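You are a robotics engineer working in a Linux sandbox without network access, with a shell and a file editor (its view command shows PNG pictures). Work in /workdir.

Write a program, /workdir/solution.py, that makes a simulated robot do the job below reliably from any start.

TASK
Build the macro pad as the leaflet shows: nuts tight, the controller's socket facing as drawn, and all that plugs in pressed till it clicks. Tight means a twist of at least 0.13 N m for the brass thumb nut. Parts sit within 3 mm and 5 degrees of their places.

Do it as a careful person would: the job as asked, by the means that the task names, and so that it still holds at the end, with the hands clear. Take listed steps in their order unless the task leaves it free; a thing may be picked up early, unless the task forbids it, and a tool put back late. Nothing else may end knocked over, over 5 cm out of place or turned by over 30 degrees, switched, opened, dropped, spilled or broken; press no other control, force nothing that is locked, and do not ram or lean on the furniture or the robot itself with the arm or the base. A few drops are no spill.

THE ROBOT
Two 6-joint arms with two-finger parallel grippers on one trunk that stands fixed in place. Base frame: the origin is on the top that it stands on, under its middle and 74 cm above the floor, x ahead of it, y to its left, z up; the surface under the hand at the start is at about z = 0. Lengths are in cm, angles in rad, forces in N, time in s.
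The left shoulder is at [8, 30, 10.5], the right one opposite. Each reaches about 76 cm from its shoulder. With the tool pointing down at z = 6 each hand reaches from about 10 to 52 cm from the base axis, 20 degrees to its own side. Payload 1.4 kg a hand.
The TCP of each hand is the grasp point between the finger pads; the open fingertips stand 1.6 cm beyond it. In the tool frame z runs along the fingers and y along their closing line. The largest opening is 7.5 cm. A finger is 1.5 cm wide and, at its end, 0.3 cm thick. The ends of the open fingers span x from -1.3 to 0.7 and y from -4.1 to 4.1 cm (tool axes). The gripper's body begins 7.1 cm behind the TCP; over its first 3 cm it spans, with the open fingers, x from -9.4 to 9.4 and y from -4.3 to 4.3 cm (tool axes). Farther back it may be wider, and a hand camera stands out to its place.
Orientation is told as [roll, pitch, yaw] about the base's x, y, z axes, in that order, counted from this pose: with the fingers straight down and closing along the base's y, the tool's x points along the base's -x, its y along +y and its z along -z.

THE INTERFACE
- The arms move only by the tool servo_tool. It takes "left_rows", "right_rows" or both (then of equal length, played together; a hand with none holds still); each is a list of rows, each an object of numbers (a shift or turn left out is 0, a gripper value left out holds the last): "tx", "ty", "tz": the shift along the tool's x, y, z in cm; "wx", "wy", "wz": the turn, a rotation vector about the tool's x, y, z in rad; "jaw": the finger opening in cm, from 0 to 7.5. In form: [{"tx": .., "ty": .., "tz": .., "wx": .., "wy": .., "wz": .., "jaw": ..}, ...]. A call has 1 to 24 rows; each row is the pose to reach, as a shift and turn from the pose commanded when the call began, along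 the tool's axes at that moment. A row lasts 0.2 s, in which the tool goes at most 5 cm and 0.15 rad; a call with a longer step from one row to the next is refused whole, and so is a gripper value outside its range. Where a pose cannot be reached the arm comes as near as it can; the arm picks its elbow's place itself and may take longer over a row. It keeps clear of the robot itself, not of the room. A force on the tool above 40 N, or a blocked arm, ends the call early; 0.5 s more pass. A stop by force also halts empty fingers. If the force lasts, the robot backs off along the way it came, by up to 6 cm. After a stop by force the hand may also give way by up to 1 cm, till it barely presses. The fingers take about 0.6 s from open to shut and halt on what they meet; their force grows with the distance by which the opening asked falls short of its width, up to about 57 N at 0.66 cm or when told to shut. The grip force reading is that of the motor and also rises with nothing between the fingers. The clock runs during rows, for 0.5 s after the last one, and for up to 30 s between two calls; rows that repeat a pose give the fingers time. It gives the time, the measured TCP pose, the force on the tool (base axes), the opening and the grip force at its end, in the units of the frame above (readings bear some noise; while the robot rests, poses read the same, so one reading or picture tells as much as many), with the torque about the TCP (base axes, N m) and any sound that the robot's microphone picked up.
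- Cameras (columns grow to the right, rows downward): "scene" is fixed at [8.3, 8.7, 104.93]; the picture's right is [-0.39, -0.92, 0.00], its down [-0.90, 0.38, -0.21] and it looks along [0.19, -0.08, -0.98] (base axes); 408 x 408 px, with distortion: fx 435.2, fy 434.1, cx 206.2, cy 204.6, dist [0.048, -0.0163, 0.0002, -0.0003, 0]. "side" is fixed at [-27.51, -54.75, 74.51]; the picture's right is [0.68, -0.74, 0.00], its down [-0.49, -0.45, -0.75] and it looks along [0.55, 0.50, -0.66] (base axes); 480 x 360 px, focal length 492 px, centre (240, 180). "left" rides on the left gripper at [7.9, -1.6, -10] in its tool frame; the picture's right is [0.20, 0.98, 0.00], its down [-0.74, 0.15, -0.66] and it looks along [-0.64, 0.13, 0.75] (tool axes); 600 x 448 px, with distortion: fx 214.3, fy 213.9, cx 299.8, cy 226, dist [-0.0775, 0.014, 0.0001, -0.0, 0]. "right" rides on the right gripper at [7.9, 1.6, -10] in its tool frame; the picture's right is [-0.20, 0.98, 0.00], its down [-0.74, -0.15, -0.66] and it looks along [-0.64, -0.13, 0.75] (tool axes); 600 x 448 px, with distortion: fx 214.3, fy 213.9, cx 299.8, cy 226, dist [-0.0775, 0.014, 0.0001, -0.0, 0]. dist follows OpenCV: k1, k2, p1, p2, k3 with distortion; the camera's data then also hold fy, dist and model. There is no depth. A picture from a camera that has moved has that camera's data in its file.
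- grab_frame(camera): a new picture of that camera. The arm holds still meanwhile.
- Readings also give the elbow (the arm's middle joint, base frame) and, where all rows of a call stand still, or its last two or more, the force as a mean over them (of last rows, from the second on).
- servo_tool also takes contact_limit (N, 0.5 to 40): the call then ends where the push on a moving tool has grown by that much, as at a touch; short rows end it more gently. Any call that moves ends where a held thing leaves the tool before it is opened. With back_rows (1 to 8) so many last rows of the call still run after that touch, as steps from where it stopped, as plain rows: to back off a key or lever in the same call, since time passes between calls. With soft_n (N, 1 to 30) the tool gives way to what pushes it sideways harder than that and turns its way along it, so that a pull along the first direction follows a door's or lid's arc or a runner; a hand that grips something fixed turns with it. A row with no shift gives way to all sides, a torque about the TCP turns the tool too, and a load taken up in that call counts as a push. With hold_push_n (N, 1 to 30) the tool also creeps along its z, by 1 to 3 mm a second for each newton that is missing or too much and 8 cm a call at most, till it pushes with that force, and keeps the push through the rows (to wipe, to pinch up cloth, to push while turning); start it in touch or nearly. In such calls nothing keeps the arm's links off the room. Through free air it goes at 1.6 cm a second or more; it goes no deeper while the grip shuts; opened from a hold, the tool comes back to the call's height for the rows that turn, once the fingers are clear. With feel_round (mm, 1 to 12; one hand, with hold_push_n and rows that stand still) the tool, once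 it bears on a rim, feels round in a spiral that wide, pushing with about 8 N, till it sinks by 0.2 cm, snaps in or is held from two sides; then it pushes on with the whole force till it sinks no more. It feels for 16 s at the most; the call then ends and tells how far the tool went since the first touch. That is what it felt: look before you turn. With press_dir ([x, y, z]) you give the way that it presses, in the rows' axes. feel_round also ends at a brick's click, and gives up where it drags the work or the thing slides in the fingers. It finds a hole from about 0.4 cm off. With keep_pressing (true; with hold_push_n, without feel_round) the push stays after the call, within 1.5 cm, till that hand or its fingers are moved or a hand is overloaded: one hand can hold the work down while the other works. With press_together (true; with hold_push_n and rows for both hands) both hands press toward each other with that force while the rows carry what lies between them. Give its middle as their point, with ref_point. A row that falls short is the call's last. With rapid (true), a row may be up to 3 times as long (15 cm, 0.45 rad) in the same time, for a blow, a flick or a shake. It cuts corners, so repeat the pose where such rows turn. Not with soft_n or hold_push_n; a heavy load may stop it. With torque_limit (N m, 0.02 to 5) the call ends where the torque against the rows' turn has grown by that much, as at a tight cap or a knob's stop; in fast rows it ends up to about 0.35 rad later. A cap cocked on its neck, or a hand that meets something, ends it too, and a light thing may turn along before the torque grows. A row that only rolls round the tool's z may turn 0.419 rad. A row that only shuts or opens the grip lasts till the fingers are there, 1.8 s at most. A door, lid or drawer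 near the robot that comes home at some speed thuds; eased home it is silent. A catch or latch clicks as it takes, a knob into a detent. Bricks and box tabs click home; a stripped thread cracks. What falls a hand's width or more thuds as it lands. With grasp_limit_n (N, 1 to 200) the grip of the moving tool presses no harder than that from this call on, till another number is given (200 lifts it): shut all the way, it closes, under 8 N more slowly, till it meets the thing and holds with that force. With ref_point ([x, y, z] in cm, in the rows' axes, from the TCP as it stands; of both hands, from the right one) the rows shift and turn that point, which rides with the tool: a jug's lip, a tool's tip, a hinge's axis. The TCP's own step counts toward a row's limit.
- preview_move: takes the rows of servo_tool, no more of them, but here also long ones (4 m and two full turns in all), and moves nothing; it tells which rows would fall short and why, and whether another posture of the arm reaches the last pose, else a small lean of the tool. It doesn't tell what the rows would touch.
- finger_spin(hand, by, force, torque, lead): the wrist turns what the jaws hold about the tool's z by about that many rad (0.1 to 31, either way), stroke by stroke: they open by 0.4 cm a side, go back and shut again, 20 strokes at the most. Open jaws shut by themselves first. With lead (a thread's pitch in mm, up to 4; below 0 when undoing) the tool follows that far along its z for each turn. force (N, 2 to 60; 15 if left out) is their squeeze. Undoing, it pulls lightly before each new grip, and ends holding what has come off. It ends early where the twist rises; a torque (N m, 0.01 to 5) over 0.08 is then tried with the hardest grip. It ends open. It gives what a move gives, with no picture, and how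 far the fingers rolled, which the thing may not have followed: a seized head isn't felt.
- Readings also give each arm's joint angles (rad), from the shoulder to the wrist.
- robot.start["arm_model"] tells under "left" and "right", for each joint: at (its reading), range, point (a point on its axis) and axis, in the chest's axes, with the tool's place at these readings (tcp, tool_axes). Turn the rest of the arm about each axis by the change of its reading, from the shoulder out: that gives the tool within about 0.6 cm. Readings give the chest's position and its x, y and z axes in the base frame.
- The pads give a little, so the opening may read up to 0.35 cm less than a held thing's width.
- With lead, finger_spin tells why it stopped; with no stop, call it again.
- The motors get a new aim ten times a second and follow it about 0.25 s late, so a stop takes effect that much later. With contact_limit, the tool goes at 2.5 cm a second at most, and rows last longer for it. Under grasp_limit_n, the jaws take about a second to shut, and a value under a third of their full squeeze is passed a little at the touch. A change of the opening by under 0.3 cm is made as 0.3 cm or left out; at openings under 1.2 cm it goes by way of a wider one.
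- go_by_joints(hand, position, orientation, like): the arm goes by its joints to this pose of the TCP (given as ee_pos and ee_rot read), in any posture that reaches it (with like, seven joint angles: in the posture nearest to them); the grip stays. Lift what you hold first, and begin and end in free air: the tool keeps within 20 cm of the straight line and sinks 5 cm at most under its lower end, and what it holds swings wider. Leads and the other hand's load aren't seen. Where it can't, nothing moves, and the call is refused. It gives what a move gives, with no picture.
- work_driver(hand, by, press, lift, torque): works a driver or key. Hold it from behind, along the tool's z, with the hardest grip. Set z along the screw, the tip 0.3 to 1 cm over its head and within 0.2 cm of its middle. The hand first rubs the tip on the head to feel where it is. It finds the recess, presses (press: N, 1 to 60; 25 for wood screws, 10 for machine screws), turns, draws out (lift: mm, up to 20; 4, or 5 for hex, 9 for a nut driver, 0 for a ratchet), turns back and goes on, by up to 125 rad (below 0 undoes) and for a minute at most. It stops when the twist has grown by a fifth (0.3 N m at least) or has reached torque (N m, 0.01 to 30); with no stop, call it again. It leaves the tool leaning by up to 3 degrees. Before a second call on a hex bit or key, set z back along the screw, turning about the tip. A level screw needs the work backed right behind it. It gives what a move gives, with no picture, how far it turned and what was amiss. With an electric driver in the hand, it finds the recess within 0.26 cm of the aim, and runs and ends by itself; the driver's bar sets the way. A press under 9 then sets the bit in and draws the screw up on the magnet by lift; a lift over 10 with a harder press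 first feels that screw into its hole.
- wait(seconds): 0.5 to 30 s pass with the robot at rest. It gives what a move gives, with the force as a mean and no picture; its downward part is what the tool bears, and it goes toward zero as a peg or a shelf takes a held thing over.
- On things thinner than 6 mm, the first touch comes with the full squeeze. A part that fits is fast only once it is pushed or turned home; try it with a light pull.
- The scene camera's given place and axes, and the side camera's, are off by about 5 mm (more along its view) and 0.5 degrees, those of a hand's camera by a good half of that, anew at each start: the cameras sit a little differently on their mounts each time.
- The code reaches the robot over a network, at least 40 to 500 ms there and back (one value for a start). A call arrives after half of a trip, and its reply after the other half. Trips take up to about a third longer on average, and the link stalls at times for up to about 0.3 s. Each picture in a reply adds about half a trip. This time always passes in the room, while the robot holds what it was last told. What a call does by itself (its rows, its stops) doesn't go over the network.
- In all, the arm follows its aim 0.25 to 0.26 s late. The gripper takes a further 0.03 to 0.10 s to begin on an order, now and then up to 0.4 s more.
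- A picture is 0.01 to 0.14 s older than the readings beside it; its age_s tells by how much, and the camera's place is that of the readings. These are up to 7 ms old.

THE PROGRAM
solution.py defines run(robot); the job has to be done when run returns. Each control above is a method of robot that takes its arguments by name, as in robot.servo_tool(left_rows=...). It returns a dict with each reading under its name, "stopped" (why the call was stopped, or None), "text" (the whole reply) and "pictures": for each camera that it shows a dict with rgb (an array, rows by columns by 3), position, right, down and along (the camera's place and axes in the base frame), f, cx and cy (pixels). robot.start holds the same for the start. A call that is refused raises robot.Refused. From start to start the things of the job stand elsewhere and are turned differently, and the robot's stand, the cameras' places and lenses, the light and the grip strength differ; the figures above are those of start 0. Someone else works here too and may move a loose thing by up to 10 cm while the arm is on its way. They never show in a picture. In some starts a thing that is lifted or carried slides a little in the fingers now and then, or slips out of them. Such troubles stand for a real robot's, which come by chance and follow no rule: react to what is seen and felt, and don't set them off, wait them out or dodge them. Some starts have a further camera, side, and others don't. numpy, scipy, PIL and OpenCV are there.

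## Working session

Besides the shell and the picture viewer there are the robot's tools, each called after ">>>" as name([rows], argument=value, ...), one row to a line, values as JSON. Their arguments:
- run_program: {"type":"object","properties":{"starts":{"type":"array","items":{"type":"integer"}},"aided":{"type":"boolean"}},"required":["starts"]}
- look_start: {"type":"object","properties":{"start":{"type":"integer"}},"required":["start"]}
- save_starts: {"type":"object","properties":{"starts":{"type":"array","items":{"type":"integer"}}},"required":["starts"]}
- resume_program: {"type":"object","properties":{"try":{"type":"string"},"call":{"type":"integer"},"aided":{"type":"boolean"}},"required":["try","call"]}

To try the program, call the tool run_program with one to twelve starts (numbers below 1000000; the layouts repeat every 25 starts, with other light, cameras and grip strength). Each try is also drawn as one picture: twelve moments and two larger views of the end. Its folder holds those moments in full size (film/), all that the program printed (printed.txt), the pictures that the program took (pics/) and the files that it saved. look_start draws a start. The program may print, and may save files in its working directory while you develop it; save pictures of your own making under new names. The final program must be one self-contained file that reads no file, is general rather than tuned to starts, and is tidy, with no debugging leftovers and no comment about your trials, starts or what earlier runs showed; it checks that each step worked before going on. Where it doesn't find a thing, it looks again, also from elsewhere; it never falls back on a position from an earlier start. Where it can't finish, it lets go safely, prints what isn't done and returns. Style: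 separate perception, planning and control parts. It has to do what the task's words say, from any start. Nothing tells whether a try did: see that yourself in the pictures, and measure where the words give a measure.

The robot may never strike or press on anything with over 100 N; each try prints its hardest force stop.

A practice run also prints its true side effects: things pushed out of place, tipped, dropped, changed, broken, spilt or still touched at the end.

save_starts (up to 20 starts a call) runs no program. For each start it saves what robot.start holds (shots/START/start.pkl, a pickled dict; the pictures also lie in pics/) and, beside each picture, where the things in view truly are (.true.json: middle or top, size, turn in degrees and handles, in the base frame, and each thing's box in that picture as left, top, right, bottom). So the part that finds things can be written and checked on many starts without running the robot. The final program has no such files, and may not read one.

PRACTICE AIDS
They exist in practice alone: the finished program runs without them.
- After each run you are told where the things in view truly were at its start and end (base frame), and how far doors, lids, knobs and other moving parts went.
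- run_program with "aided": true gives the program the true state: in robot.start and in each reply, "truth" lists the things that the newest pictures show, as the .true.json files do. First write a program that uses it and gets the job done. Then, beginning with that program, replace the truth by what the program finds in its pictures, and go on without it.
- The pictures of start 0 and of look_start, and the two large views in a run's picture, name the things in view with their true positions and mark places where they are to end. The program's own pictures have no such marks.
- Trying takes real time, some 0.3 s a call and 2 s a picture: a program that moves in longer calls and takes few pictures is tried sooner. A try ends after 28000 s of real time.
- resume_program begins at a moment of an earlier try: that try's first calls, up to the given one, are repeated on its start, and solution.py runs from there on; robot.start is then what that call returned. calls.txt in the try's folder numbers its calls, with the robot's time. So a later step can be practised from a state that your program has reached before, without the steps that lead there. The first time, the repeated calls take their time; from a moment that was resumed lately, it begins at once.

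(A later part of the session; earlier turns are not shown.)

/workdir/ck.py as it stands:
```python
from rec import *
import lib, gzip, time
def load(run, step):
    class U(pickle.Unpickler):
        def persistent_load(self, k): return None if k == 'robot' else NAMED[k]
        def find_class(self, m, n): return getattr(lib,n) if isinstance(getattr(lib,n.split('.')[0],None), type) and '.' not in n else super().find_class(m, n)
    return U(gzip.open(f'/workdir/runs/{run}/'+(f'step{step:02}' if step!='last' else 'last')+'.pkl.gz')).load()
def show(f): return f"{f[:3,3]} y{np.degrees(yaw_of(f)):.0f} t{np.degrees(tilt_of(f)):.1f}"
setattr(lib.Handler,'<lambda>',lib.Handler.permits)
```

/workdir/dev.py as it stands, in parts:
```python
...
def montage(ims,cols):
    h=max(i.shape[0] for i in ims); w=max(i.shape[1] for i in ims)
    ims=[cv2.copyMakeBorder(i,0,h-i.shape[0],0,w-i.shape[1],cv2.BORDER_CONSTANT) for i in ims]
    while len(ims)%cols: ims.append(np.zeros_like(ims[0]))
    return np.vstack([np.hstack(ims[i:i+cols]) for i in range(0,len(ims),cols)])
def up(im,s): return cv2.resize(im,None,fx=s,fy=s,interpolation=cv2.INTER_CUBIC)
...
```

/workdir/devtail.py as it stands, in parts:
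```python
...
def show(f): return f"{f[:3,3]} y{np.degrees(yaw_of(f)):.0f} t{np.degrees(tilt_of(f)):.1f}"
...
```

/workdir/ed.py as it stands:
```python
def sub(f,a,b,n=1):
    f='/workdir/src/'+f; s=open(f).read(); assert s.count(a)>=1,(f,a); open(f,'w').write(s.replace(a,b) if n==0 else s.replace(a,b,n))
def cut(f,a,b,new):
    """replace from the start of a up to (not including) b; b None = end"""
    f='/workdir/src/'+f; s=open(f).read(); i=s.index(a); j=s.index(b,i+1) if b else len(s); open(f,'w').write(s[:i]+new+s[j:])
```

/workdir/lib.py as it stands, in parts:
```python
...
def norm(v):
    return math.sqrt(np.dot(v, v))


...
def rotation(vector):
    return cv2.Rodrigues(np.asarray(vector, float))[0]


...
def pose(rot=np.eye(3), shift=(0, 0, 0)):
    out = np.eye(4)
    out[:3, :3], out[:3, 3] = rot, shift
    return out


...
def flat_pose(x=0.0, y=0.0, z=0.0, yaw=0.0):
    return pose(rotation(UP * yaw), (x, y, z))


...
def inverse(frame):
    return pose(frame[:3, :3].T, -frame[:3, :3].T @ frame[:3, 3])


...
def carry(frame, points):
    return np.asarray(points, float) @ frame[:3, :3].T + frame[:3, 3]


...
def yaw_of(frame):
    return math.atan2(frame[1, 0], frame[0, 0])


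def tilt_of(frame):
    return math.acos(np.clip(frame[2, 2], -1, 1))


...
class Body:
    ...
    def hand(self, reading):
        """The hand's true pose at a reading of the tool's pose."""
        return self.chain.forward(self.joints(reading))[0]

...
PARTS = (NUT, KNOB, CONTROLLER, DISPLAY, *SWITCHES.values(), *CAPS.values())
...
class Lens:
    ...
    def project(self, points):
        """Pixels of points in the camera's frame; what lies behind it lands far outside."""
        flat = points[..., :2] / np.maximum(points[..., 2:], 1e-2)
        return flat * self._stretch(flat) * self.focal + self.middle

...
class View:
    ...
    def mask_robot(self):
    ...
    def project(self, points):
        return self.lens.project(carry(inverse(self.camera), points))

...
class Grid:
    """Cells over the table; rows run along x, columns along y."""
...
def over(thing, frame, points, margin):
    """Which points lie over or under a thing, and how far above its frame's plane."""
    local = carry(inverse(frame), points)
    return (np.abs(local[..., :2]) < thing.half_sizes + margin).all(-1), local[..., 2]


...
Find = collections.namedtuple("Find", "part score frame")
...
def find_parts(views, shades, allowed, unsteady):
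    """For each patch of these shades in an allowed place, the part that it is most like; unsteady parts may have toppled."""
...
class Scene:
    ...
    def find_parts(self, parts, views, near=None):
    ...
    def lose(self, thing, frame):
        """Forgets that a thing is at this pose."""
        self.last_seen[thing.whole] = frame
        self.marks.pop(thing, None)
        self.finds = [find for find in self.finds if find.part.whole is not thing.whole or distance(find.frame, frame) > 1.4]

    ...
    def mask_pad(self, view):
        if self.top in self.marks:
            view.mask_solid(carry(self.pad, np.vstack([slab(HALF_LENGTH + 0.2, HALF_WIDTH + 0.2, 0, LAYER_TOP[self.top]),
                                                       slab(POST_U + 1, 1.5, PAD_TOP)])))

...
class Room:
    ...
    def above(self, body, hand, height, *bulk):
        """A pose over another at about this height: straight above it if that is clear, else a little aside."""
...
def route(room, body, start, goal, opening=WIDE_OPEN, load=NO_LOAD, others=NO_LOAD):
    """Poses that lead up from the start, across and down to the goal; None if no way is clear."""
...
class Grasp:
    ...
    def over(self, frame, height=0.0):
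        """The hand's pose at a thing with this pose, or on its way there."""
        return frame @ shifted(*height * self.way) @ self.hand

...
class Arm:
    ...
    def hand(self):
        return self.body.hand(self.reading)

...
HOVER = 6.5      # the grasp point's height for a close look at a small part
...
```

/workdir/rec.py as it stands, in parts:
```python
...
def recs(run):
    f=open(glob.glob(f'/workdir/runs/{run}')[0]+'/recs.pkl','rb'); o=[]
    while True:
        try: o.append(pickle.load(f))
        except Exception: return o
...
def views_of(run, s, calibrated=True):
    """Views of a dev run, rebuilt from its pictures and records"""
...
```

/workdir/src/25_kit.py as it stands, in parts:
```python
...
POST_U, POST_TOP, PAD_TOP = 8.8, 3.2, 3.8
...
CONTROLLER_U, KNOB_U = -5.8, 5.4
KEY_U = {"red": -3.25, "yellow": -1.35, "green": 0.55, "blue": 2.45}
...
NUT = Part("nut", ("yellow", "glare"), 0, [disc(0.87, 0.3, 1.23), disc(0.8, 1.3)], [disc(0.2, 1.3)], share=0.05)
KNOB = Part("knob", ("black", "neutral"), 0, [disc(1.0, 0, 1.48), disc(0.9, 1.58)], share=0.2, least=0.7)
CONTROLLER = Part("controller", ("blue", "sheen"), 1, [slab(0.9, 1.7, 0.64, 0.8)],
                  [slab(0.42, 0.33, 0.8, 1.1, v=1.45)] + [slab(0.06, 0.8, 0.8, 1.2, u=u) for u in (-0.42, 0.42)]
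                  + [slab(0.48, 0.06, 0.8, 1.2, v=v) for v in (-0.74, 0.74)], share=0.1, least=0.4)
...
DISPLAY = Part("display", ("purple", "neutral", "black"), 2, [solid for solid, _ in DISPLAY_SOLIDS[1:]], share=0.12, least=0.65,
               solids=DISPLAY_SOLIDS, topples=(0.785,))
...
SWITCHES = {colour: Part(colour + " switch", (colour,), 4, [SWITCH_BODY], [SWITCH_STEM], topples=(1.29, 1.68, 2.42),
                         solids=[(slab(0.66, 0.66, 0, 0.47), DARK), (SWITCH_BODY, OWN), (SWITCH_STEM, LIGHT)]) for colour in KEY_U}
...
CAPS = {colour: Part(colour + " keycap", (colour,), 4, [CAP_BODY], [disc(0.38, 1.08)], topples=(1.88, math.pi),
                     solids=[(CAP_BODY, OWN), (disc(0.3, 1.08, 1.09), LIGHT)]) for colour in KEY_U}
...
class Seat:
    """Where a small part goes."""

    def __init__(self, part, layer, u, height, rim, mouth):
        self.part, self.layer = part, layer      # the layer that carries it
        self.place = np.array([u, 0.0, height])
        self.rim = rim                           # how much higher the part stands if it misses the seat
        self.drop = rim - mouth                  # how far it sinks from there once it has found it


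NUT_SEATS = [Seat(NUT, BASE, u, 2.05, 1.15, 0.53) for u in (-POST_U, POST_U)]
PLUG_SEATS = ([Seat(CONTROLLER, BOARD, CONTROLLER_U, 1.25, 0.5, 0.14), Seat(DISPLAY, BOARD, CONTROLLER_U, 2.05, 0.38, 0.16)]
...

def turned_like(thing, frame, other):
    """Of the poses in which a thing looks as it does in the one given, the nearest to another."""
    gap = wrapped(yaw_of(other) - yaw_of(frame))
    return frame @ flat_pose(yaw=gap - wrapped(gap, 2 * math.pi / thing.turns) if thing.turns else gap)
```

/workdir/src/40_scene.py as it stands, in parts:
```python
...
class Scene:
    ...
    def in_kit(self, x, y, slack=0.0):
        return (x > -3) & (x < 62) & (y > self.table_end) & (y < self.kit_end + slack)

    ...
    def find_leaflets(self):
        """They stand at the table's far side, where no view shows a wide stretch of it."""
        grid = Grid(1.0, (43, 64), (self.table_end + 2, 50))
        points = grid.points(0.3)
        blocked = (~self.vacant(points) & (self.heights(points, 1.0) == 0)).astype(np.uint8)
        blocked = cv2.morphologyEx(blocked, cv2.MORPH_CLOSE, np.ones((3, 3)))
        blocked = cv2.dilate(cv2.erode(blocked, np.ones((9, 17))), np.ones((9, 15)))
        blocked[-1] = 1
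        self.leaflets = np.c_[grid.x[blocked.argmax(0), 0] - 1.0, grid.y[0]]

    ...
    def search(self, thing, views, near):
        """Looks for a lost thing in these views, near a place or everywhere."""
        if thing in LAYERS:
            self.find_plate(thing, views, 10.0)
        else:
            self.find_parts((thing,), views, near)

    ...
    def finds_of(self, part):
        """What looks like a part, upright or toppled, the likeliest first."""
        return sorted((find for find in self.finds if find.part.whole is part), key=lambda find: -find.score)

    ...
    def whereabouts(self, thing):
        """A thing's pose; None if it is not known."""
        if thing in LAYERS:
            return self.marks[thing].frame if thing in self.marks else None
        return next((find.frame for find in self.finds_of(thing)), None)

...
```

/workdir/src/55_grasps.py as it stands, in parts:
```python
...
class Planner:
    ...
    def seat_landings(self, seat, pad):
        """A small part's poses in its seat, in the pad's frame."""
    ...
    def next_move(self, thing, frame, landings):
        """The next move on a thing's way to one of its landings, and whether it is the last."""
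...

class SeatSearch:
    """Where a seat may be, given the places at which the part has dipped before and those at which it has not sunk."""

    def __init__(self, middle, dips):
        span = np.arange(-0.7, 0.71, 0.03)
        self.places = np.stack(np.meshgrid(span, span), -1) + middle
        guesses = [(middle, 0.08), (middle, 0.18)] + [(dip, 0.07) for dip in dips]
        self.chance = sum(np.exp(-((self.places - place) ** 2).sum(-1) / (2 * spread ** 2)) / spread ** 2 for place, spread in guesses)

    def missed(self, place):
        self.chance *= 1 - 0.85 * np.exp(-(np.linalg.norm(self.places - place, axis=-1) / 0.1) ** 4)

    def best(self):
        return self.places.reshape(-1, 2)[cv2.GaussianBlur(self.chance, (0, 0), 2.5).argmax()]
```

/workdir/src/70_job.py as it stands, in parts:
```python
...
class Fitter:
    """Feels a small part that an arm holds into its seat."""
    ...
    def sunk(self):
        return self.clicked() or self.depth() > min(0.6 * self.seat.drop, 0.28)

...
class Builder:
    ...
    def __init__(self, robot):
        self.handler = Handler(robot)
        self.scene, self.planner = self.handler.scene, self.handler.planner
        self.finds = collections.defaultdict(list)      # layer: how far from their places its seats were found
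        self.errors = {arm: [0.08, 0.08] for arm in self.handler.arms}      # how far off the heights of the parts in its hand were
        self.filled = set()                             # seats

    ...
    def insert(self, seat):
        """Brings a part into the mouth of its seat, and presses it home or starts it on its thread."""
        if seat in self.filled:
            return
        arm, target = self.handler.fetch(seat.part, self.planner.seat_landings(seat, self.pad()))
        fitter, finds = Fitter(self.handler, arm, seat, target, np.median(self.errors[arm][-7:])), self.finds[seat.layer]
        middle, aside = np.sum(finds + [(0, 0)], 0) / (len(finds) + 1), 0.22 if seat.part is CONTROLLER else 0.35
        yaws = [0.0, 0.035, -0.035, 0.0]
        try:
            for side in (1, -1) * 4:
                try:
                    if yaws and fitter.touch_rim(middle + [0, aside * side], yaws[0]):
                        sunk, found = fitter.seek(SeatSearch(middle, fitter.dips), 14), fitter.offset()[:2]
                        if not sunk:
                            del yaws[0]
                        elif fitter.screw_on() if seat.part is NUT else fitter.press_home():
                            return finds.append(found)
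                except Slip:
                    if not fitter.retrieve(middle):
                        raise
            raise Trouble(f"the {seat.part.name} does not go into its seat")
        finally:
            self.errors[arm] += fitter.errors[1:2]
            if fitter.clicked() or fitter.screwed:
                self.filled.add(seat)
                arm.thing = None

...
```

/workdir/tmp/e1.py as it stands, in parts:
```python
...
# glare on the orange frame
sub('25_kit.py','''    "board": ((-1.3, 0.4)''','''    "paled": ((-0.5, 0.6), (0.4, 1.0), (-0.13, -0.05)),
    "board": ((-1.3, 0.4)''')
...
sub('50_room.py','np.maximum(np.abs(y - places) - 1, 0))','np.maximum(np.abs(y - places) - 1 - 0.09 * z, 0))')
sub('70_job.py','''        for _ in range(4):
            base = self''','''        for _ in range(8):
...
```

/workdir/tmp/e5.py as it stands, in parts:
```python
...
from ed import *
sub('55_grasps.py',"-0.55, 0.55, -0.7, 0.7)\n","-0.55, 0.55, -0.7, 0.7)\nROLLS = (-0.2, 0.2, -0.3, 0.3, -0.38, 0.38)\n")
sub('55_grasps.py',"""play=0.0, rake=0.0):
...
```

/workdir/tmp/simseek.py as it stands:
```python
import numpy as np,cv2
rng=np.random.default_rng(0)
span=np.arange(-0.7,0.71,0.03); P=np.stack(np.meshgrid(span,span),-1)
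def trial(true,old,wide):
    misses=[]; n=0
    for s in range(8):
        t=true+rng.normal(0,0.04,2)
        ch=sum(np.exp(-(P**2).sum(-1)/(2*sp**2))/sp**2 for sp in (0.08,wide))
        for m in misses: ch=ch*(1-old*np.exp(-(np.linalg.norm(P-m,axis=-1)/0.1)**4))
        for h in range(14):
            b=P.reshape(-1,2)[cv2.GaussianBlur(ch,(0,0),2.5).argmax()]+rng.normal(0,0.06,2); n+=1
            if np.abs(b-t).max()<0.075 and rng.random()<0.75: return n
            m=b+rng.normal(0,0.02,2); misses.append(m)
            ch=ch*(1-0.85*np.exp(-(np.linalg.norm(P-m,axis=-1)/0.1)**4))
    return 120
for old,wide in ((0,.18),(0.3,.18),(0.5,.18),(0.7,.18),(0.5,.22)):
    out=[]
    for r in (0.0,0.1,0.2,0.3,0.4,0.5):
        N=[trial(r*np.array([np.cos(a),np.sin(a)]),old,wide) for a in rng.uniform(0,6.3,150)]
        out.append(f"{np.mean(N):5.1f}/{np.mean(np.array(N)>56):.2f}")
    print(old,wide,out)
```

```bash
cd /workdir && sed -i 's/for sp in (0.08,wide))/for sp in (0.08,min(0.18+wide*len(misses),0.4)))/; s/for old,wide in .*/for old,wide in ((0.5,.003),(0.5,.006),(0.3,.006),(0.6,.006),(0.5,.01)):/' tmp/simseek.py && python3 tmp/simseek.py; sed -n 1,200p devtail.py | grep -n "def \|wrap" | cut -c1-170; cat ed.py
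```

```text
0.5 0.003 ['  3.8/0.00', '  7.0/0.01', ' 21.7/0.08', ' 40.0/0.19', ' 63.5/0.44', ' 86.9/0.85']
0.5 0.006 ['  4.5/0.01', '  7.4/0.01', ' 24.3/0.12', ' 51.1/0.31', ' 60.7/0.39', ' 79.9/0.66']
0.3 0.006 ['  3.9/0.00', '  7.5/0.01', ' 17.4/0.04', ' 49.8/0.31', ' 72.9/0.59', ' 96.0/0.87']
0.6 0.006 ['  3.9/0.00', '  7.2/0.01', ' 26.2/0.14', ' 47.7/0.30', ' 62.5/0.43', ' 74.4/0.61']
0.5 0.01 ['  4.3/0.00', '  5.9/0.00', ' 21.6/0.08', ' 48.7/0.34', ' 59.9/0.38', ' 81.9/0.74']
2:# ------------------------------------------------ development wrappers (not part of the final program)
9:def P(*a): print(f"{D.t:6.1f} c{D.calls}", *a, file=D.log)
10:def deg(t): return t * [1, 1, 1, 57.3, 57.3, 57.3]
11:def show(f): return f"{f[:3,3]} y{np.degrees(yaw_of(f)):.0f} t{np.degrees(tilt_of(f)):.1f}"
13:def true_of(thing, near):
20:    return f"true-bel {d} dy{wrapped(t['yaw'] - np.degrees(yaw_of(near)), 360 / (thing.turns or 3600)):.0f} tilt{t['tilt']}"
24:    def persistent_id(self, o):
27:    def reducer_override(self, o):
33:def checkpoint(name):
35:def load_checkpoint(path, robot):
37:        def persistent_load(self, k): return robot if k == 'robot' else NAMED[k]
38:        def find_class(self, m, n): return globals()[n] if n.split('.')[0] in globals() and isinstance(globals().get(n), type) else super().find_class(m, n)
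41:    def __init__(s, r): s.r, s.start, s.Refused = r, r.start, r.Refused
42:    def __getattr__(s, name):
43:        def call(**k):
54:def wrap(owner, name):
55:    def deco(f):
61:def feel(arm): return f"w{arm.opening} gf{D.reply.get(arm.side+'_finger_force')} F{D.reply.get(arm.side+'_contact_force')}"
62:@wrap(Trouble, '__init__')
63:def _(old, self, *a):
69:@wrap(Arm, 'look')
70:def _(old, arm):
76:@wrap(Handler, 'tour')
77:def _(old, *a, **k):
79:@wrap(Scene, 'take_stock')
80:def _(old, S, views):
84:@wrap(Scene, 'search')
85:def _(old, S, thing, views, near):
87:@wrap(Scene, 'confirm')
88:def _(old, S, thing, frame, view):
91:@wrap(Handler, 'take')
92:def _(old, H, m):
97:@wrap(Handler, 'put_down')
98:def _(old, H, arm, place):
100:@wrap(Handler, 'shove')
101:def _(old, H, plate, frame, s):
103:@wrap(Arm, 'swing')
104:def _(old, arm, hand):
106:@wrap(Fit, '__init__')
107:def _(old, f, *a):
109:@wrap(G, 'in_hand')
110:def _(old, view, thing, guess):
112:@wrap(Scene, 'pad_in')
113:def _(old, S, view):
115:@wrap(Scene, 'note_laid')
116:def _(old, S, plate, frame, pad, view):
118:@wrap(Builder, 'thread')
119:def _(old, B, arm, target, across):
121:@wrap(Fitter, 'touch_rim')
122:def _(old, F, across, yaw):
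123:    h = F.arm.held; r = old(F, across, yaw); P('  rim', F.offset(), 'held moved', (F.arm.held - h)[:3, 3], feel(F.arm), true_of(F.seat.part, F.arm.hand @ F.arm.held),
124:@wrap(Handler, 'permits')
125:def _(old, H, m):
127:@wrap(Handler, 'shut')
128:def _(old, H, arm, thing):
131:@wrap(Fitter, 'seek')
132:def _(old, F, search, hops):
134:@wrap(Arm, 'nudge')
135:def _(old, arm, s, **k):
139:@wrap(Handler, 'close_on')
140:def _(old, H, arm, thing, frame, grasp, rise):
144:@wrap(Fitter, 'work_in')
145:def _(old, F):
148:@wrap(Fitter, 'press')
149:def _(old, F):
151:@wrap(Arm, 'twirl')
152:def _(old, arm, place, yaw, jaw, step, **k):
156:        P('  twirl', r, k.get('torque_limit'), f"{wrapped(hand_yaw(arm.hand) - y):.2f}", arm.hand[:3, 3] - place, feel(arm), 'Tz', D.reply[arm.side + '_torque'][2], [
158:def failed():
161:def run(robot):
181:def restore(robot, run, step):
187:@wrap(Fitter, 'retrieve')
188:def _(old, F, across):
def sub(f,a,b,n=1):
    f='/workdir/src/'+f; s=open(f).read(); assert s.count(a)>=1,(f,a); open(f,'w').write(s.replace(a,b) if n==0 else s.replace(a,b,n))
def cut(f,a,b,new):
    """replace from the start of a up to (not including) b; b None = end"""
    f='/workdir/src/'+f; s=open(f).read(); i=s.index(a); j=s.index(b,i+1) if b else len(s); open(f,'w').write(s[:i]+new+s[j:])
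```

```bash
cd /workdir && cat > tmp/e70.py <<'E'
import sys; sys.path.insert(0,'/workdir')
from ed import *
cut('55_grasps.py','class SeatSearch:',None,'''class SeatSearch:
    """Where a seat may be, given the places at which the part has dipped and those at which it has not sunk.

    The misses of earlier searches count less, since the part's pose has been taken anew since.
    """

    def __init__(self, middle, dips, misses):
        span = np.arange(-0.7, 0.71, 0.03)
        self.places, self.misses = np.stack(np.meshgrid(span, span), -1) + middle, misses
        guesses = [(middle, 0.08), (middle, 0.2)] + [(dip, 0.07) for dip in dips]
        self.chance = sum(np.exp(-((self.places - place) ** 2).sum(-1) / (2 * spread ** 2)) / spread ** 2 for place, spread in guesses)
        for place in misses[-56:]:
            self._doubt(place, 0.5)

    def _doubt(self, place, share):
        self.chance *= 1 - share * np.exp(-(np.linalg.norm(self.places - place, axis=-1) / 0.1) ** 4)

    def missed(self, place):
        self.misses.append(place)
        self._doubt(place, 0.85)

    def best(self):
        return self.places.reshape(-1, 2)[cv2.GaussianBlur(self.chance, (0, 0), 2.5).argmax()]


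''')
sub('70_job.py',"""        self.finds = collections.defaultdict(list)      # layer: how far from their places its seats were found
""","""        self.finds = collections.defaultdict(list)      # arm and way round: how far from their places it has found seats
        self.misses = collections.defaultdict(list)     # the same and a seat: where it has felt for that in vain
""")
sub('70_job.py',"""        fitter, finds = Fitter(self.handler, arm, seat, target, np.median(self.errors[arm][-7:])), self.finds[seat.layer]
""","""        fitter = Fitter(self.handler, arm, seat, target, np.median(self.errors[arm][-7:]))
        stance = arm, round((yaw_of(target) + arm.grasp.yaw) / (math.pi / 2)) % 4
        finds, misses = self.finds[stance], self.misses[stance, seat]
""")
sub('70_job.py',"SeatSearch(middle, fitter.dips), 14)","SeatSearch(middle, fitter.dips, misses), 14)")
sub('25_kit.py',"""    def __init__(self, part, layer, u, height, rim, mouth):
        self.part, self.layer = part, layer      # the layer that carries it
        self.place = np.array([u, 0.0, height])
""","""    def __init__(self, part, u, height, rim, mouth):
        self.part, self.place = part, np.array([u, 0.0, height])
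""")
cut('25_kit.py','NUT_SEATS = ','\n\ndef turned_like','''NUT_SEATS = [Seat(NUT, u, 2.05, 1.15, 0.53) for u in (-POST_U, POST_U)]
PLUG_SEATS = ([Seat(CONTROLLER, CONTROLLER_U, 1.25, 0.5, 0.14), Seat(DISPLAY, CONTROLLER_U, 2.05, 0.38, 0.16)]
              + [Seat(SWITCHES[colour], u, 1.25, 0.5, 0.14) for colour, u in KEY_U.items()]
              + [Seat(CAPS[colour], u, 2.42, 0.33, 0.13) for colour, u in KEY_U.items()]
              + [Seat(KNOB, KNOB_U, 2.2, 1.05, 0.1)])
''')
sub('40_scene.py',"(x < 62)","(x < 70)")
sub('40_scene.py',"Grid(1.0, (43, 64),","Grid(1.0, (43, 68),")
E
python3 tmp/e70.py && ./build.sh && sed -n 158,186p devtail.py | cut -c1-220; cat > tmp/k94.py <<'E'
import sys; sys.path.insert(0,'/workdir')
from ck import *
B=load('066_start94','last'); S=B.scene
run='066_start94'; V=views_of(run,94); R=recs(run)
idx=[i for i,r in enumerate(R) if 870<=r['call']<=881]; vs=[V[i] for i in idx]
print('leaflets before',S.leaflets[::3,0], S.table_end)
S.views=[V[i] for i,r in enumerate(R) if 160<=r['call']<=196]+vs
for v in S.views: v.mask_robot() if hasattr(v,'mask_robot') else 0
S.find_leaflets(); print('after',S.leaflets[::3,0], S.leaflets[::3,1])
near=flat_pose(55.64,-41.61,0,0)
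S.search(KNOB,vs,near); print([(f.score,show(f.frame)) for f in S.finds_of(KNOB)])
P=B.planner; P.permits=lambda m: True
f=S.whereabouts(KNOB)
if f is not None:
    m,final=P.next_move(KNOB,f,P.seat_landings(PLUG_SEATS[-1],S.pad))
    print(m and (m.cost,m.body.side,np.degrees(m.grasp.yaw),np.degrees(tilt_of(m.grasp.hand@pose(rotation([np.pi,0,0])))),show(m.target)),final)
E
python3 tmp/k94.py; grep -n "def Grid\|class Grid" -A14 src/*.py | cut -d- -f3- | head -30
```

```text
def failed():
    open('/workdir/tmp/fails', 'a').write('x')
    if os.path.getsize('/workdir/tmp/fails') >= OPT.get('most_fails', 99): open('/workdir/tmp/stop', 'w')
def run(robot):
    spy = Spy(robot); first = 0
    try:
        if OPT['resume']:
            D.B = B = load_checkpoint(OPT['resume'], spy); first = int(OPT['resume'].split('step')[-1][:2]); r = spy.wait(seconds=.5)
            for arm in B.handler.arms: arm._note(r); arm.stuck = False
        else: D.B = B = Builder(spy)
        for D.step, (name, step, args) in list(enumerate(B.steps()))[first:]:
            P(f"===== {D.step} {name} (real {time.time() - D.t0:.0f} s, cpu {time.process_time():.0f})")
            if D.step in OPT.get('skip', ()): continue
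            if D.step: checkpoint(f'step{D.step:02}')
            if B.attempt(step, args): 
                P('GAVE UP'); print('gave up', name); failed()
                if D.step < 8 or not OPT.get('go_on'): break
            if D.step == OPT['last_step']: break
        else: P('DONE'); print('done')
        B.attempt(B.withdraw, ())
    except Enough: P('ENOUGH'); checkpoint('last')
    except Exception: P('EXCEPTION', traceback.format_exc()); print('exception'); failed(); checkpoint('last')
    P(f"end real {time.time() - D.t0:.0f} s")
def restore(robot, run, step):
    D.t0 = time.time()
    spy = Spy(robot); D.B = B = load_checkpoint(f'/workdir/runs/{run}/step{step:02}.pkl.gz' if step != 'last' else f'/workdir/runs/{run}/last.pkl.gz', spy); r = spy.wait(seconds=.5)
    for arm in B.handler.arms: arm._note(r); arm.stuck = False
    return B
setattr(Handler,'<lambda>',Handler.permits)
src/30_view.py:226:class Grid:
    """Cells over the table; rows run along x, columns along y."""

    def __init__(self, step, xs=(-8, 64), ys=(-100, 50)):
        self.step, self.corner = step, np.array([xs[0], ys[0]], float)
        self.x, self.y = np.meshgrid(np.arange(*xs, step), np.arange(*ys, step), indexing="ij")
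        self.shape = self.x.shape

    def points(self, height):
        return np.stack([self.x, self.y, np.full(self.shape, float(height))], -1)

    def pixels(self, points):
        return ((np.asarray(points)[..., :2] - self.corner) / self.step)[..., ::-1]

    def place(self, pixels):Traceback (most recent call last):
  File "/workdir/tmp/k94.py", line 3, in <module>
    B=load('066_start94','last'); S=B.scene
  File "/workdir/ck.py", line 7, in load
    return U(gzip.open(f'/workdir/runs/{run}/'+(f'step{step:02}' if step!='last' else 'last')+'.pkl.gz')).load()
             ~~~~~~~~~^^^^^^^^^^^^^^^^^^^^^^^^^^^^^^^^^^^^^^^^^^^^^^^^^^^^^^^^^^^^^^^^^^^^^^^^^^^^^^^^^^
    binary_file = GzipFile(filename, gz_mode, compresslevel)
    fileobj = self.myfileobj = builtins.open(filename, mode or 'rb')
                               ~~~~~~~~~~~~~^^^^^^^^^^^^^^^^^^^^^^^^
FileNotFoundError: [Errno 2] No such file or directory: '/workdir/runs/066_start94/last.pkl.gz'
```

```bash
cd /workdir && sed -i "s/'last')/22)/" tmp/k94.py && python3 tmp/k94.py; cat src/30_view.py | sed -n 1,225p
```

```text
leaflets before [62. 62. 62. 62. 62. 62. 62. 62. 49. 49. 49. 49. 49. 49. 49. 49. 50. 50. 50. 50. 51. 62. 62. 62. 62. 62. 62. 62. 62. 48. 48. 48. 42. 42. 42.] -56.0
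after [66. 66. 66. 66. 66. 66. 66. 66. 49. 49. 49. 49. 49. 49. 49. 49. 50. 50. 50. 50. 51. 66. 66. 66. 66. 66. 66. 66. 62. 48. 48. 48. 42. 42. 42.] [-54. -51. -48. -45. -42. -39. -36. -33. -30. -27. -24. -21. -18. -15. -12.  -9.  -6.  -3.   0.   3.   6.   9.  12.  15.  18.  21.  24.  27.  30.  33.  36.  39.  42.  45.  48.]
[(np.float64(0.9760068905345499), '[ 55.64 -41.61   0.  ] y-22 t0.0'), (np.float64(0.9169260798903833), '[ 64.64 -39.51   0.  ] y11 t0.0')]
(np.float64(1.1640000000000001), 'right', np.float64(-105.0), np.float64(11.459155902616466), '[ 38. -42.   0.] y8 t0.0') False
# ================================================================ perception: pictures

TABLE_RGB = np.array([95.0, 105.0, 115.0])      # every picture is balanced to give the table this colour
BARE, TAKEN = 1, 2                              # what a pixel shows: the table, or something on it
ROUND = np.linspace(0, 2 * math.pi, 16, endpoint=False)

# A finger, as corners of slices across it: x from, x to, thickness, z.
WIDE_OPEN, FINGERTIP = 7.5, 1.56
FINGER_SLICES = ((-0.55, 0.61, 0.28, FINGERTIP), (-2.53, 0.69, 0.65, -0.9), (-6.2, 0.8, 2.6, -5.3), (-7.0, 0.8, 2.6, -7.0))


def finger_corners(opening, side):
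    return np.array([(x, side * (opening / 2 + y), z) for far, near, thick, z in FINGER_SLICES
                     for x in (far, near) for y in (0, thick)])


def box_corners(xs, ys, zs):
    return np.array([(x, y, z) for x in xs for y in ys for z in zs], float)


class Lens:
    def __init__(self, picture):
        self.focal = np.array([picture["f"], picture.get("fy", picture["f"])])
        self.middle = np.array([picture["cx"], picture["cy"]])
        self.bend = np.array(picture.get("dist", [0.0] * 5))[:2]
        self.height, self.width = picture["rgb"].shape[:2]

    def _stretch(self, flat):
        square = np.minimum((flat * flat).sum(-1, keepdims=True), 4.0)
        return 1 + self.bend[0] * square + self.bend[1] * square ** 2

    def project(self, points):
        """Pixels of points in the camera's frame; what lies behind it lands far outside."""
        flat = points[..., :2] / np.maximum(points[..., 2:], 1e-2)
        return flat * self._stretch(flat) * self.focal + self.middle

    def rays(self, pixels):
        bent = (np.asarray(pixels, float) - self.middle) / self.focal
        flat = bent
        for _ in range(8):
            flat = bent / self._stretch(flat)
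        return np.concatenate([flat, np.ones_like(flat[..., :1])], -1)


def sample(image, pixels, method=cv2.INTER_LINEAR, border=cv2.BORDER_REPLICATE):
    """The image's values at pixels of any array shape."""
    grid = np.clip(pixels, -1e4, 1e4).astype(np.float32)
    shape = grid.shape[:-1]
    if grid.ndim != 3:
        grid = grid.reshape(-1, 1, 2)
    return cv2.remap(image, grid, None, method, borderMode=border).reshape(shape + image.shape[2:])


def tones(rgb):
    """Brightness, warmth (red over blue) and greenness, as logarithms; the table's are all 0."""
    r, g, b = np.moveaxis(np.log((rgb + 10) / (TABLE_RGB + 10).astype(np.float32)), -1, 0)
    return np.stack([(r + g + b) / 3, r - b, g - (r + b) / 2], -1)


def hue(rgb):
    """Blueness and greenness, as logarithms."""
    r, g, b = np.moveaxis(np.log(rgb), -1, 0)
    return np.stack([b - r, g - (r + b) / 2], -1)


def fill_hull(image, pixels, value):
    if len(pixels) > 2:
        corners = np.round(np.clip(pixels, -2000, 2000) * 8).astype(np.int32)
        cv2.fillConvexPoly(image, cv2.convexHull(corners), value, shift=3)


def beside_gripper(lens, body, opening, *held):
    """The pixels of a hand's camera that its own gripper, and the solids that it holds, leave free."""
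    to_camera = inverse(body.camera_in_hand())
    solids = [box_corners((-8, -0.1), (-4.7, 4.7), (-6.9, -9.5)), box_corners((-8, -1), (-4, 4), (-9, -15)), *held]
    for side in (-1, 1):
        corners = finger_corners(opening, side)
        solids += [corners[i:i + 8] for i in (0, 4, 8)]
    free = np.ones((lens.height, lens.width), np.uint8)
    for corners in solids:
        fill_hull(free, lens.project(carry(to_camera, corners)), 0)
    return free


class View:
    """A picture of a hand's camera, with the arm's state when it was taken."""

    def __init__(self, picture, body, reading, opening, robot_balls=(), last_table=None):
        self.body, self.reading, self.opening = body, reading, opening
        self.lens = Lens(picture)
        self.raw = picture["rgb"]
        self.robot_balls = robot_balls
        self.shows_load = False      # whether what the hand holds was made out in it
        self.update()
        self.mask_robot()
        self.table = self._table_colour(last_table)

    def update(self):
        """Takes up the arm's latest calibration."""
        self.hand = self.body.hand(self.reading)
        self.camera = self.hand @ self.body.camera_in_hand()

    def mask_robot(self):
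        self.free = beside_gripper(self.lens, self.body, self.opening)
        self.forget()
        for ball in self.robot_balls:
            middle = carry(inverse(self.camera), ball[:3])
            if middle[2] > 0.3 * ball[3] and norm(middle) > 1.2 * ball[3]:
                first = unit(cross(middle, [1.0, 0.1, 0]))
                second = unit(cross(middle, first))
                rim = middle + ball[3] * (np.outer(np.cos(ROUND), first) + np.outer(np.sin(ROUND), second))
                fill_hull(self.free, self.lens.project(rim[rim[:, 2] > 0.5]), 0)

    def mask_solid(self, corners):
        """Leaves out what a convex thing hides."""
        fill_hull(self.free, self.project(corners), 0)
        self.forget("clearance", "ground")

    def _table_colour(self, last):
        """The table's colour in this picture: near the last one if that is known, else the bluest of the common colours."""
        small = cv2.resize(self.raw, None, fx=0.25, fy=0.25, interpolation=cv2.INTER_AREA).astype(float) + 1
        rgb = small[(cv2.resize(self.free, small.shape[1::-1], interpolation=cv2.INTER_NEAREST) > 0) & (small[..., 1] > 45)]
        if last is None:
            counts, blues, greens = np.histogram2d(*hue(rgb).T, [np.arange(-0.2, 0.8, 0.01), np.arange(-0.2, 0.2, 0.01)])
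            counts = cv2.GaussianBlur(counts, (0, 0), 1.5)
            blue, green = np.argwhere((counts == cv2.dilate(counts, np.ones((13, 13)))) & (counts > 0.4 * counts.max()))[-1]
            return np.median(rgb[(np.abs(hue(rgb) - [blues[blue], greens[green]]) < 0.04).all(1)], 0)
        like = (np.abs(hue(rgb) - hue(last)) < 0.04).all(1)
        return np.median(rgb[like], 0) if like.sum() > 0.05 * small[..., 0].size else last

    def rgb(self):
        return cv2.GaussianBlur(self.raw.astype(np.float32), (0, 0), 0.7) * (TABLE_RGB / self.table).astype(np.float32)

    def tones(self):
        return tones(cv2.GaussianBlur(self.rgb, (0, 0), 0.7))

    def clearance(self):
        """Each pixel's distance from the gripper and from the picture's border."""
        framed = cv2.copyMakeBorder(self.free, 1, 1, 1, 1, cv2.BORDER_CONSTANT, value=0)
        return cv2.distanceTransform(framed, cv2.DIST_L2, 3)[1:-1, 1:-1]

    def ground(self):
        """For each pixel BARE, TAKEN, or 0 if it does not tell."""
        bare, shown = table_like(self.tones), self.clearance > 3
        return sum(value * cv2.erode((where & shown).astype(np.uint8), np.ones((2, 2))) for value, where in ((BARE, bare), (TAKEN, ~bare)))

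    def ground_at(self, points):
        return sample(self.ground, self.project(points), cv2.INTER_NEAREST, cv2.BORDER_CONSTANT) * (self.sharpness(points) > 4)

    def forget(self, *names):
        """Frees the working copies of the picture; they are made again when needed."""
        for name in names or ("rgb", "tones", "clearance"):
            self.__dict__.pop(name, None)

    def retire(self):
        """Frees the picture; only where it shows bare table is kept."""
        self.ground = self.ground
        self.forget("raw", "free", "rgb", "tones", "clearance")

    def project(self, points):
        return self.lens.project(carry(inverse(self.camera), points))

    def shows(self, pixels, margin=2.0):
        return sample(self.clearance, pixels, cv2.INTER_NEAREST, cv2.BORDER_CONSTANT) > margin

    def on_plane(self, pixels, height):
        """Where the rays through these pixels meet a level plane; far away if they do not."""
        rays, eye = self.lens.rays(pixels) @ self.camera[:3, :3].T, self.camera[:3, 3]
        return eye + rays * (height - eye[2]) / np.minimum(rays[..., 2:], -1e-3)

    def sharpness(self, points):
        return level_sharpness(self.lens, self.camera, points)


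def finger_rims(opening):
    """Points along the outlines of both fingertips as the hand's camera sees them, and the outlines' directions."""
    points, ways = [], []
    for side in (-1, 1):
        corners = finger_corners(opening, side)[[7, 3, 2, 0, 4]]
        for start, end, count in zip(corners, corners[1:], (8, 3, 3, 8)):
            points += [start + share * (end - start) for share in np.linspace(0.2, 0.8, count)]
            ways += [side * (end - start)] * count
    return np.array(points), np.array(ways)


def camera_shift(views):
    """How far a hand's camera is from its stated place, judged by where its views show the fingertips."""
    grey = np.median([view.rgb.mean(-1) for view in views], 0).astype(np.float32)
    points, ways = finger_rims(views[0].opening)
    shift = np.zeros(3)

    def seen(local):
        return views[0].lens.project(carry(inverse(views[0].body.mount), local - shift))

    for reach in (9, 7, 4, 2, 2):
        pixels, offsets = seen(points), np.arange(-reach, reach + 0.1, 0.25)
        along = unit(seen(points + 0.01 * ways) - pixels)
        across = np.c_[-along[:, 1], along[:, 0]]
        profiles = sample(grey, pixels[:, None] + across[:, None] * offsets[:, None], cv2.INTER_CUBIC)
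        gaps = offsets[np.gradient(profiles, axis=1).argmax(1)]
        effect = np.stack([((seen(points - 1e-3 * axis) - pixels) * across).sum(1) / 1e-3 for axis in np.eye(3)], 1)
        step = np.zeros(3)
        for _ in range(5):
            weighed = effect.T / ((reach / 6) ** 2 + (gaps - effect @ step) ** 2)
            step = np.linalg.solve(weighed @ effect + np.eye(3) / 0.3 ** 2, weighed @ gaps - shift / 0.3 ** 2)
        shift = shift + step
    return shift


def level_sharpness(lens, camera, points):
    """Pixels per cm with which a camera sees a level surface at these points."""
    local = carry(inverse(camera), points)
    return lens.focal[0] * np.sqrt(np.abs(camera[2, 3] - points[..., 2]) / np.maximum(local[..., 2], 1.0) ** 3)


def table_like(tone):
    """Bare table, shadows included."""
    light, warm, green = np.moveaxis(tone, -1, 0)
    return (np.abs(warm) < 0.085) & (np.abs(green) < 0.055) & (light > -0.6) & (light < 0.4)
```

```bash
cd /workdir && cat >> tmp/k94.py <<'E'
S.lose(KNOB,near); f=S.whereabouts(KNOB); print(show(f))
for x,y in ((64.6,-39.5),(66,-42),(67,-45),(65,-48)):
    f=flat_pose(x,y,0,0); S.finds=[q for q in S.finds if q.part is not KNOB]+[Find(KNOB,1.0,f)]
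    m,final=P.next_move(KNOB,f,P.seat_landings(PLUG_SEATS[-1],S.pad))
    print(x,y,m and (round(m.cost,1),m.body.side,np.degrees(m.grasp.yaw).round(),np.degrees(tilt_of(m.grasp.hand@pose(rotation([np.pi,0,0])))).round(),show(m.target)),final)
    if m:
        arm=B.handler.right; hover=B.handler.room.above(arm.body,m.grasp.over(f,3.5),HOVER,m.grasp.opening); print('  hover',show(hover),route(B.handler.room,arm.body,arm.hand,hover,3) is not None)
E
python3 tmp/k94.py | tail -9; cat > tmp/fp.py <<'E'
import sys; sys.path.insert(0,'/workdir')
from ck import *
for d in sorted(glob.glob('/workdir/runs/066_start*'))[int(sys.argv[1])::2]:
    run=d.split('/')[-1]; s=int(run.split('start')[1])
    B=load(run,8); S=B.scene; V=views_of(run,s); R=recs(run)
    vs=[V[i] for i,r in enumerate(R) if r['step']==7]
    S.views=vs; S.find_leaflets(); S.finds=[]
    for v in vs: S.mask_pad(v)
    shades=sorted({p.shades[0] for p in PARTS})
    F=find_parts(vs,shades,lambda x,y:(x>52)&(x<70)&(y>S.table_end)&(y<S.kit_end+10)&~(x>np.interp(y,*S.leaflets.T[::-1])+4),[])
    print(run,[(f.part.name,round(float(f.score),2),f.frame[:2,3].round().tolist()) for f in F],flush=True)
E
(python3 tmp/fp.py 0 & python3 tmp/fp.py 1; wait)
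```

```text
(np.float64(1.1640000000000001), 'right', np.float64(-105.0), np.float64(11.459155902616466), '[ 38. -42.   0.] y8 t0.0') False
[ 64.64 -39.51   0.  ] y11 t0.0
64.6 -39.5 (np.float64(2.8), 'right', np.float64(0.0), np.float64(32.0), '[ 40. -32.   0.] y0 t0.0') False
  hover [ 61.95 -39.5    6.5 ] y180 t148.5 True
66 -42 (np.float64(11.1), 'right', np.float64(0.0), np.float64(40.0), '[ 40. -32.   0.] y0 t0.0') False
  hover [ 62.43 -42.     6.5 ] y180 t139.9 True
67 -45 None False
65 -48 (np.float64(3.7), 'right', np.float64(0.0), np.float64(40.0), '[ 38. -42.   0.] y0 t0.0') False
  hover [ 61.43 -48.     6.5 ] y180 t139.9 True
066_start100 []
066_start107 []
066_start111 []
066_start108 []
066_start78 []
066_start77 [('green keycap', 0.95, [56.0, 7.0])]
066_start81 []
066_start80 []
066_start85 []
066_start94 [('knob', 0.97, [56.0, -42.0])]
066_start97 []
066_start99 []
```

```bash
cd /workdir && cat > tmp/onpad.py <<'E'
import sys; sys.path.insert(0,'/workdir')
from rec import *
ims=[]
for run,s,c0,name in (('059_start47',47,701,'blue key switch'),('062_start64',64,1501,'red key switch'),('065_start83',83,1023,'green key switch')):
    V=views_of(run,s); R=recs(run); n=0
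    for i,r in enumerate(R):
        if r['call']>=c0 and n<4 and i<len(V):
            t=[t for t in r['truth'] if t['name']==name]
            if not t: continue
            t=t[0]; v=V[i]; p=v.project(np.array([t['centre']]))[0].astype(int)
            im=v.raw[max(p[1]-60,0):p[1]+60,max(p[0]-60,0):p[0]+60,::-1]
            if im.shape[:2]!=(120,120): continue
            n+=1; print(run,r['call'],r['where'],t['centre'],t['tilt'],carry(inverse(r['pad']),t['centre']))
            ims.append(cv2.putText(up(np.ascontiguousarray(im),3),f"{s} c{r['call']} {r['where']} t{t['tilt']}",(3,14),0,.45,(0,255,255)))
cv2.imwrite('v/a.png',montage(ims,4))
E
python3 tmp/onpad.py
```

```text
059_start47 704 recover [16.6, -11.8, 2.3] 41 [ 2.43 -0.    2.3 ]
059_start47 708 tour [16.6, -11.8, 2.3] 41 [ 2.43 -0.    2.3 ]
059_start47 710 tour [16.6, -11.8, 2.3] 41 [ 2.42 -0.01  2.3 ]
059_start47 713 tour [16.6, -11.8, 2.3] 41 [ 2.42 -0.01  2.3 ]
062_start64 1504 recover [22.6, -2.1, 2.3] 129 [ 0.29 -0.41  2.3 ]
062_start64 1507 tour [22.6, -2.1, 2.3] 129 [ 0.29 -0.41  2.3 ]
062_start64 1509 tour [22.6, -2.1, 2.3] 129 [ 0.29 -0.42  2.3 ]
062_start64 1511 tour [22.6, -2.1, 2.3] 129 [ 0.29 -0.42  2.3 ]
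065_start83 1026 recover [24.0, -9.9, 2.2] 0 [0.32 0.02 2.2 ]
065_start83 1034 tour [24.0, -9.9, 2.2] 0 [0.31 0.03 2.2 ]
065_start83 1036 tour [24.0, -9.9, 2.2] 0 [0.31 0.03 2.2 ]
065_start83 1041 tour [24.0, -9.9, 2.2] 0 [0.31 0.03 2.2 ]
```

View /workdir/v/a.png

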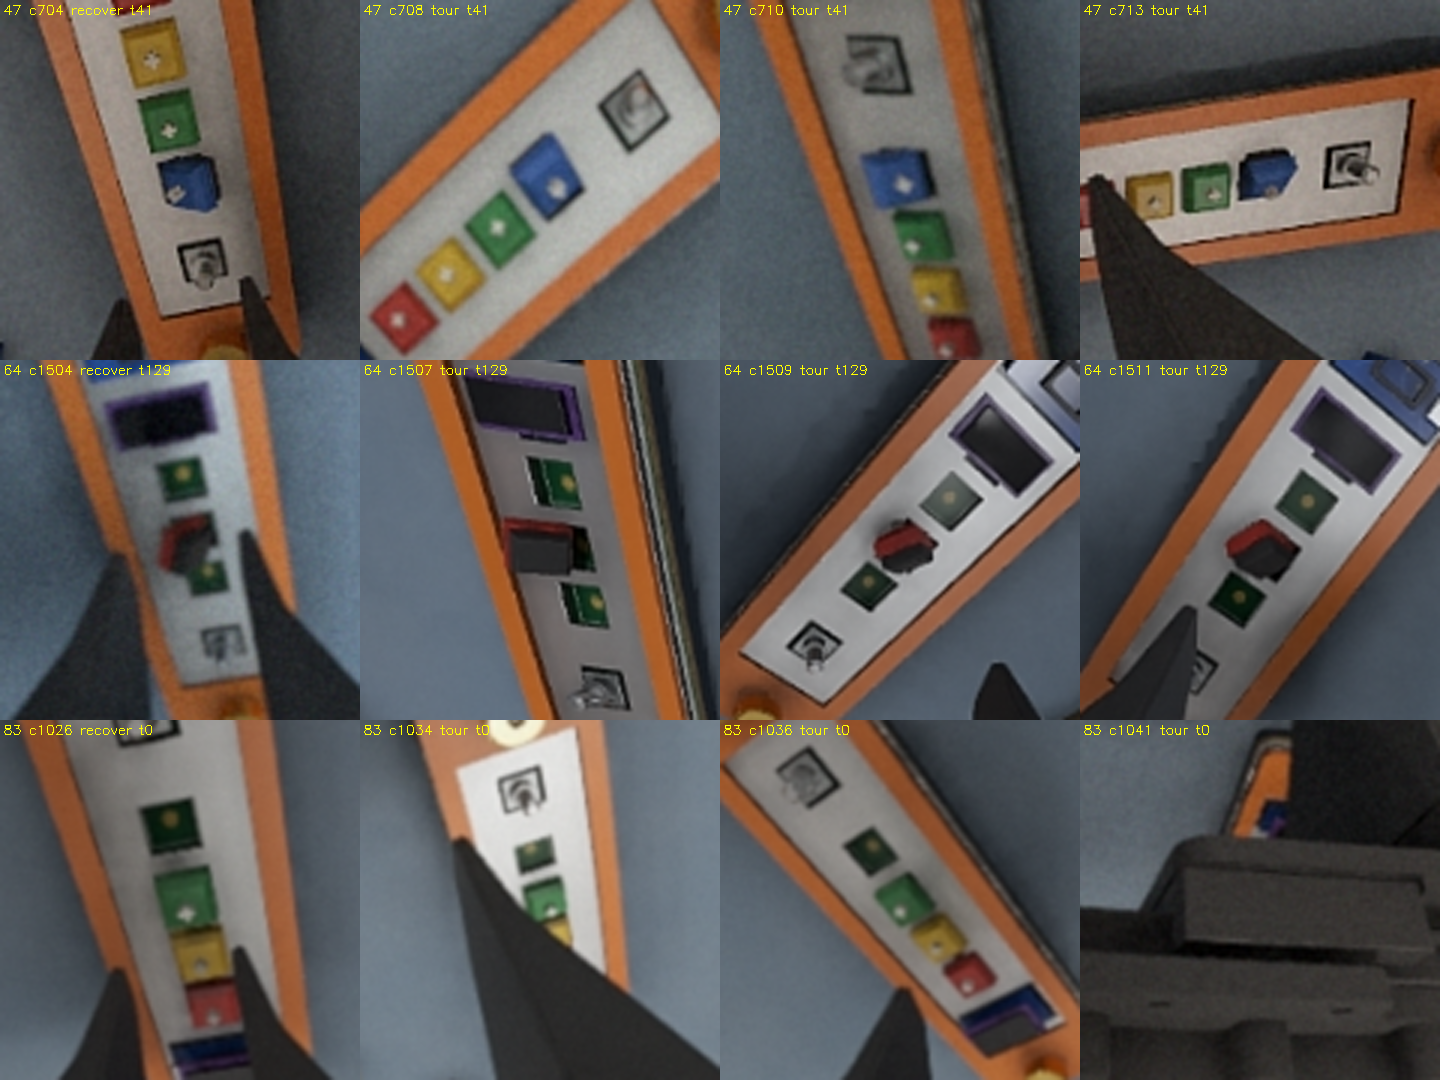

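```bash
cd /workdir && python3 - <<'E'
import re,glob,numpy as np
Z=[]
for d in sorted(glob.glob('/workdir/runs/06[0-6]_start*')):
    try: L=open(d+'/log.txt').read().splitlines()
    except: continue
    step=0
    for l in L:
        m=re.search(r'===== (\d+)',l)
        if m: step=int(m[1])
        m=re.search(r' seek True (\d+) (.*)',l)
        if m and step in (8,10):
            pts=[np.array(p.split(),float) for p in re.findall(r'\[([^\]]*)\]',m[2])]
            if pts: Z.append((round(pts[-1][2],2),d[-8:]))
print(sorted(Z)[:6],sorted(Z)[-6:],np.median([z for z,_ in Z]))
E
grep -n "def likeness" -A8 src/*.py | cut -d- -f3-; grep -n "def over" -A10 src/*.py | cut -d- -f3-; grep -n "def tool_pose" -A6 src/*.py | cut -d- -f3-; grep -n "filled" src/*.py devtail.py; cat mkexp.sh; cat tmp/exp14.py; sed -n 530,540p runs/066_start111/calls.txt | cut -c1-150
```

```text
[(np.float64(0.62), '_start67'), (np.float64(0.66), '_start93'), (np.float64(0.69), 'start111'), (np.float64(0.7), '_start55'), (np.float64(0.7), '_start64'), (np.float64(0.7), 'start100')] [(np.float64(1.05), '_start84'), (np.float64(1.05), '_start85'), (np.float64(1.06), '_start81'), (np.float64(1.07), '_start53'), (np.float64(1.07), '_start55'), (np.float64(1.09), '_start78')] 0.85
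src/32_plates.py:9:def likeness(tone, *shades):
    """How well tones match any of these shades, from 0 to 1."""
    ranges = [np.array(SHADES[shade], np.float32).T for shade in shades]
    beyond = [np.maximum(np.maximum(low - tone, tone - high), 0) / TONE_BLUR for low, high in ranges]
    return np.exp(-0.5 * np.min([(far * far).sum(-1) for far in beyond], 0))


def steps_along(profiles, width):
    """At each place of the profiles, the mean over the samples before it less that over those after it."""
src/32_plates.py:156:def over(thing, frame, points, margin):
    """Which points lie over or under a thing, and how far above its frame's plane."""
    local = carry(inverse(frame), points)
    return (np.abs(local[..., :2]) < thing.half_sizes + margin).all(-1), local[..., 2]


def plate_matches(views, plate, allowed, height, covers):
    """Poses at about this height at which the views show a plate, perhaps partly under others; each with a score."""
    def hidden(points):
        return np.any([over(other, frame, points, 0.3)[0] for other, frame in covers] + [np.zeros(points.shape[:-1], bool)], 0)


src/55_grasps.py:40:    def over(self, frame, height=0.0):
        """The hand's pose at a thing with this pose, or on its way there."""
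        return frame @ shifted(*height * self.way) @ self.hand

    def descent(self, frame):
        return [self.first.over(frame, height) for height in (2.6, 1.4, 0)]

    def sweep(self):
        """Points in the hand's frame that the fingers' ends take up as they come down open and shut, and the gripper's heel."""
        across = (self.width / 2 + 0.35, self.opening / 2 + 0.1, self.opening / 2 + 0.45)
        along = ((-0.6, 1.4), (0, 1.4), (0.65, 1.4), (-1.2, 0.7), (0.7, 0.7), (-2.4, -0.7), (-0.8, -0.7), (0.7, -0.7), (-3.3, -1.8))
src/10_geometry.py:83:def tool_pose(position, yaw=0.0, pitch=0.0):
    return pose(rotation(UP * yaw) @ rotation([0, pitch, 0]) @ TOOL_DOWN, position)


def hand_yaw(hand):
    return math.atan2(-hand[0, 1], hand[1, 1])

src/70_job.py:172:        self.filled = set()                             # seats
src/70_job.py:269:        if seat in self.filled:
src/70_job.py:293:                self.filled.add(seat)
#!/bin/bash
# ./mkexp.sh < code  (code defines run(robot), with all of prog's names)
cd /workdir; ./build.sh || exit 1; d=/workdir/snap/$(date +%H%M%S); mkdir -p $d
(cat lib.py devtail.py; cat) > $d/prog.py
echo "import sys; sys.path.insert(0,'$d')
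from prog import run" > solution.py; rm -f tmp/stop; cd tmp; python3 -c "import sys; sys.path.insert(0,'..'); import solution"
def run(robot):
    B = restore(robot, '062_start76', 1); H = B.handler; S = B.scene; Pl = B.planner
    print(S.leaflets[5:14].tolist())
    for part in (KNOB, CAPS['green']):
        f = H.locate(part)
        if part is KNOB:
            H.tour(H.look, f); S.find_leaflets(); print(S.leaflets[5:14].tolist())
        for k in range(3):
            try:
                H.recover(); f = H.locate(part)
                if abs(f[0, 3]) < 42: break
                m = Pl.aside(part, f, lambda place: 18 < place[0, 3] < 38)
                print(part.name, m and m.cost)
                H.put_aside(part, m)
            except Trouble as t: print(t)
530 852.4 s servo_tool
531 854.4 s servo_tool
532 856.4 s servo_tool
533 858.5 s servo_tool
534 860.0 s servo_tool
535 864.8 s servo_tool
536 865.8 s servo_tool
537 867.0 s servo_tool
538 872.7 s servo_tool
539 872.8 s grab_frame
540 873.8 s servo_tool
```

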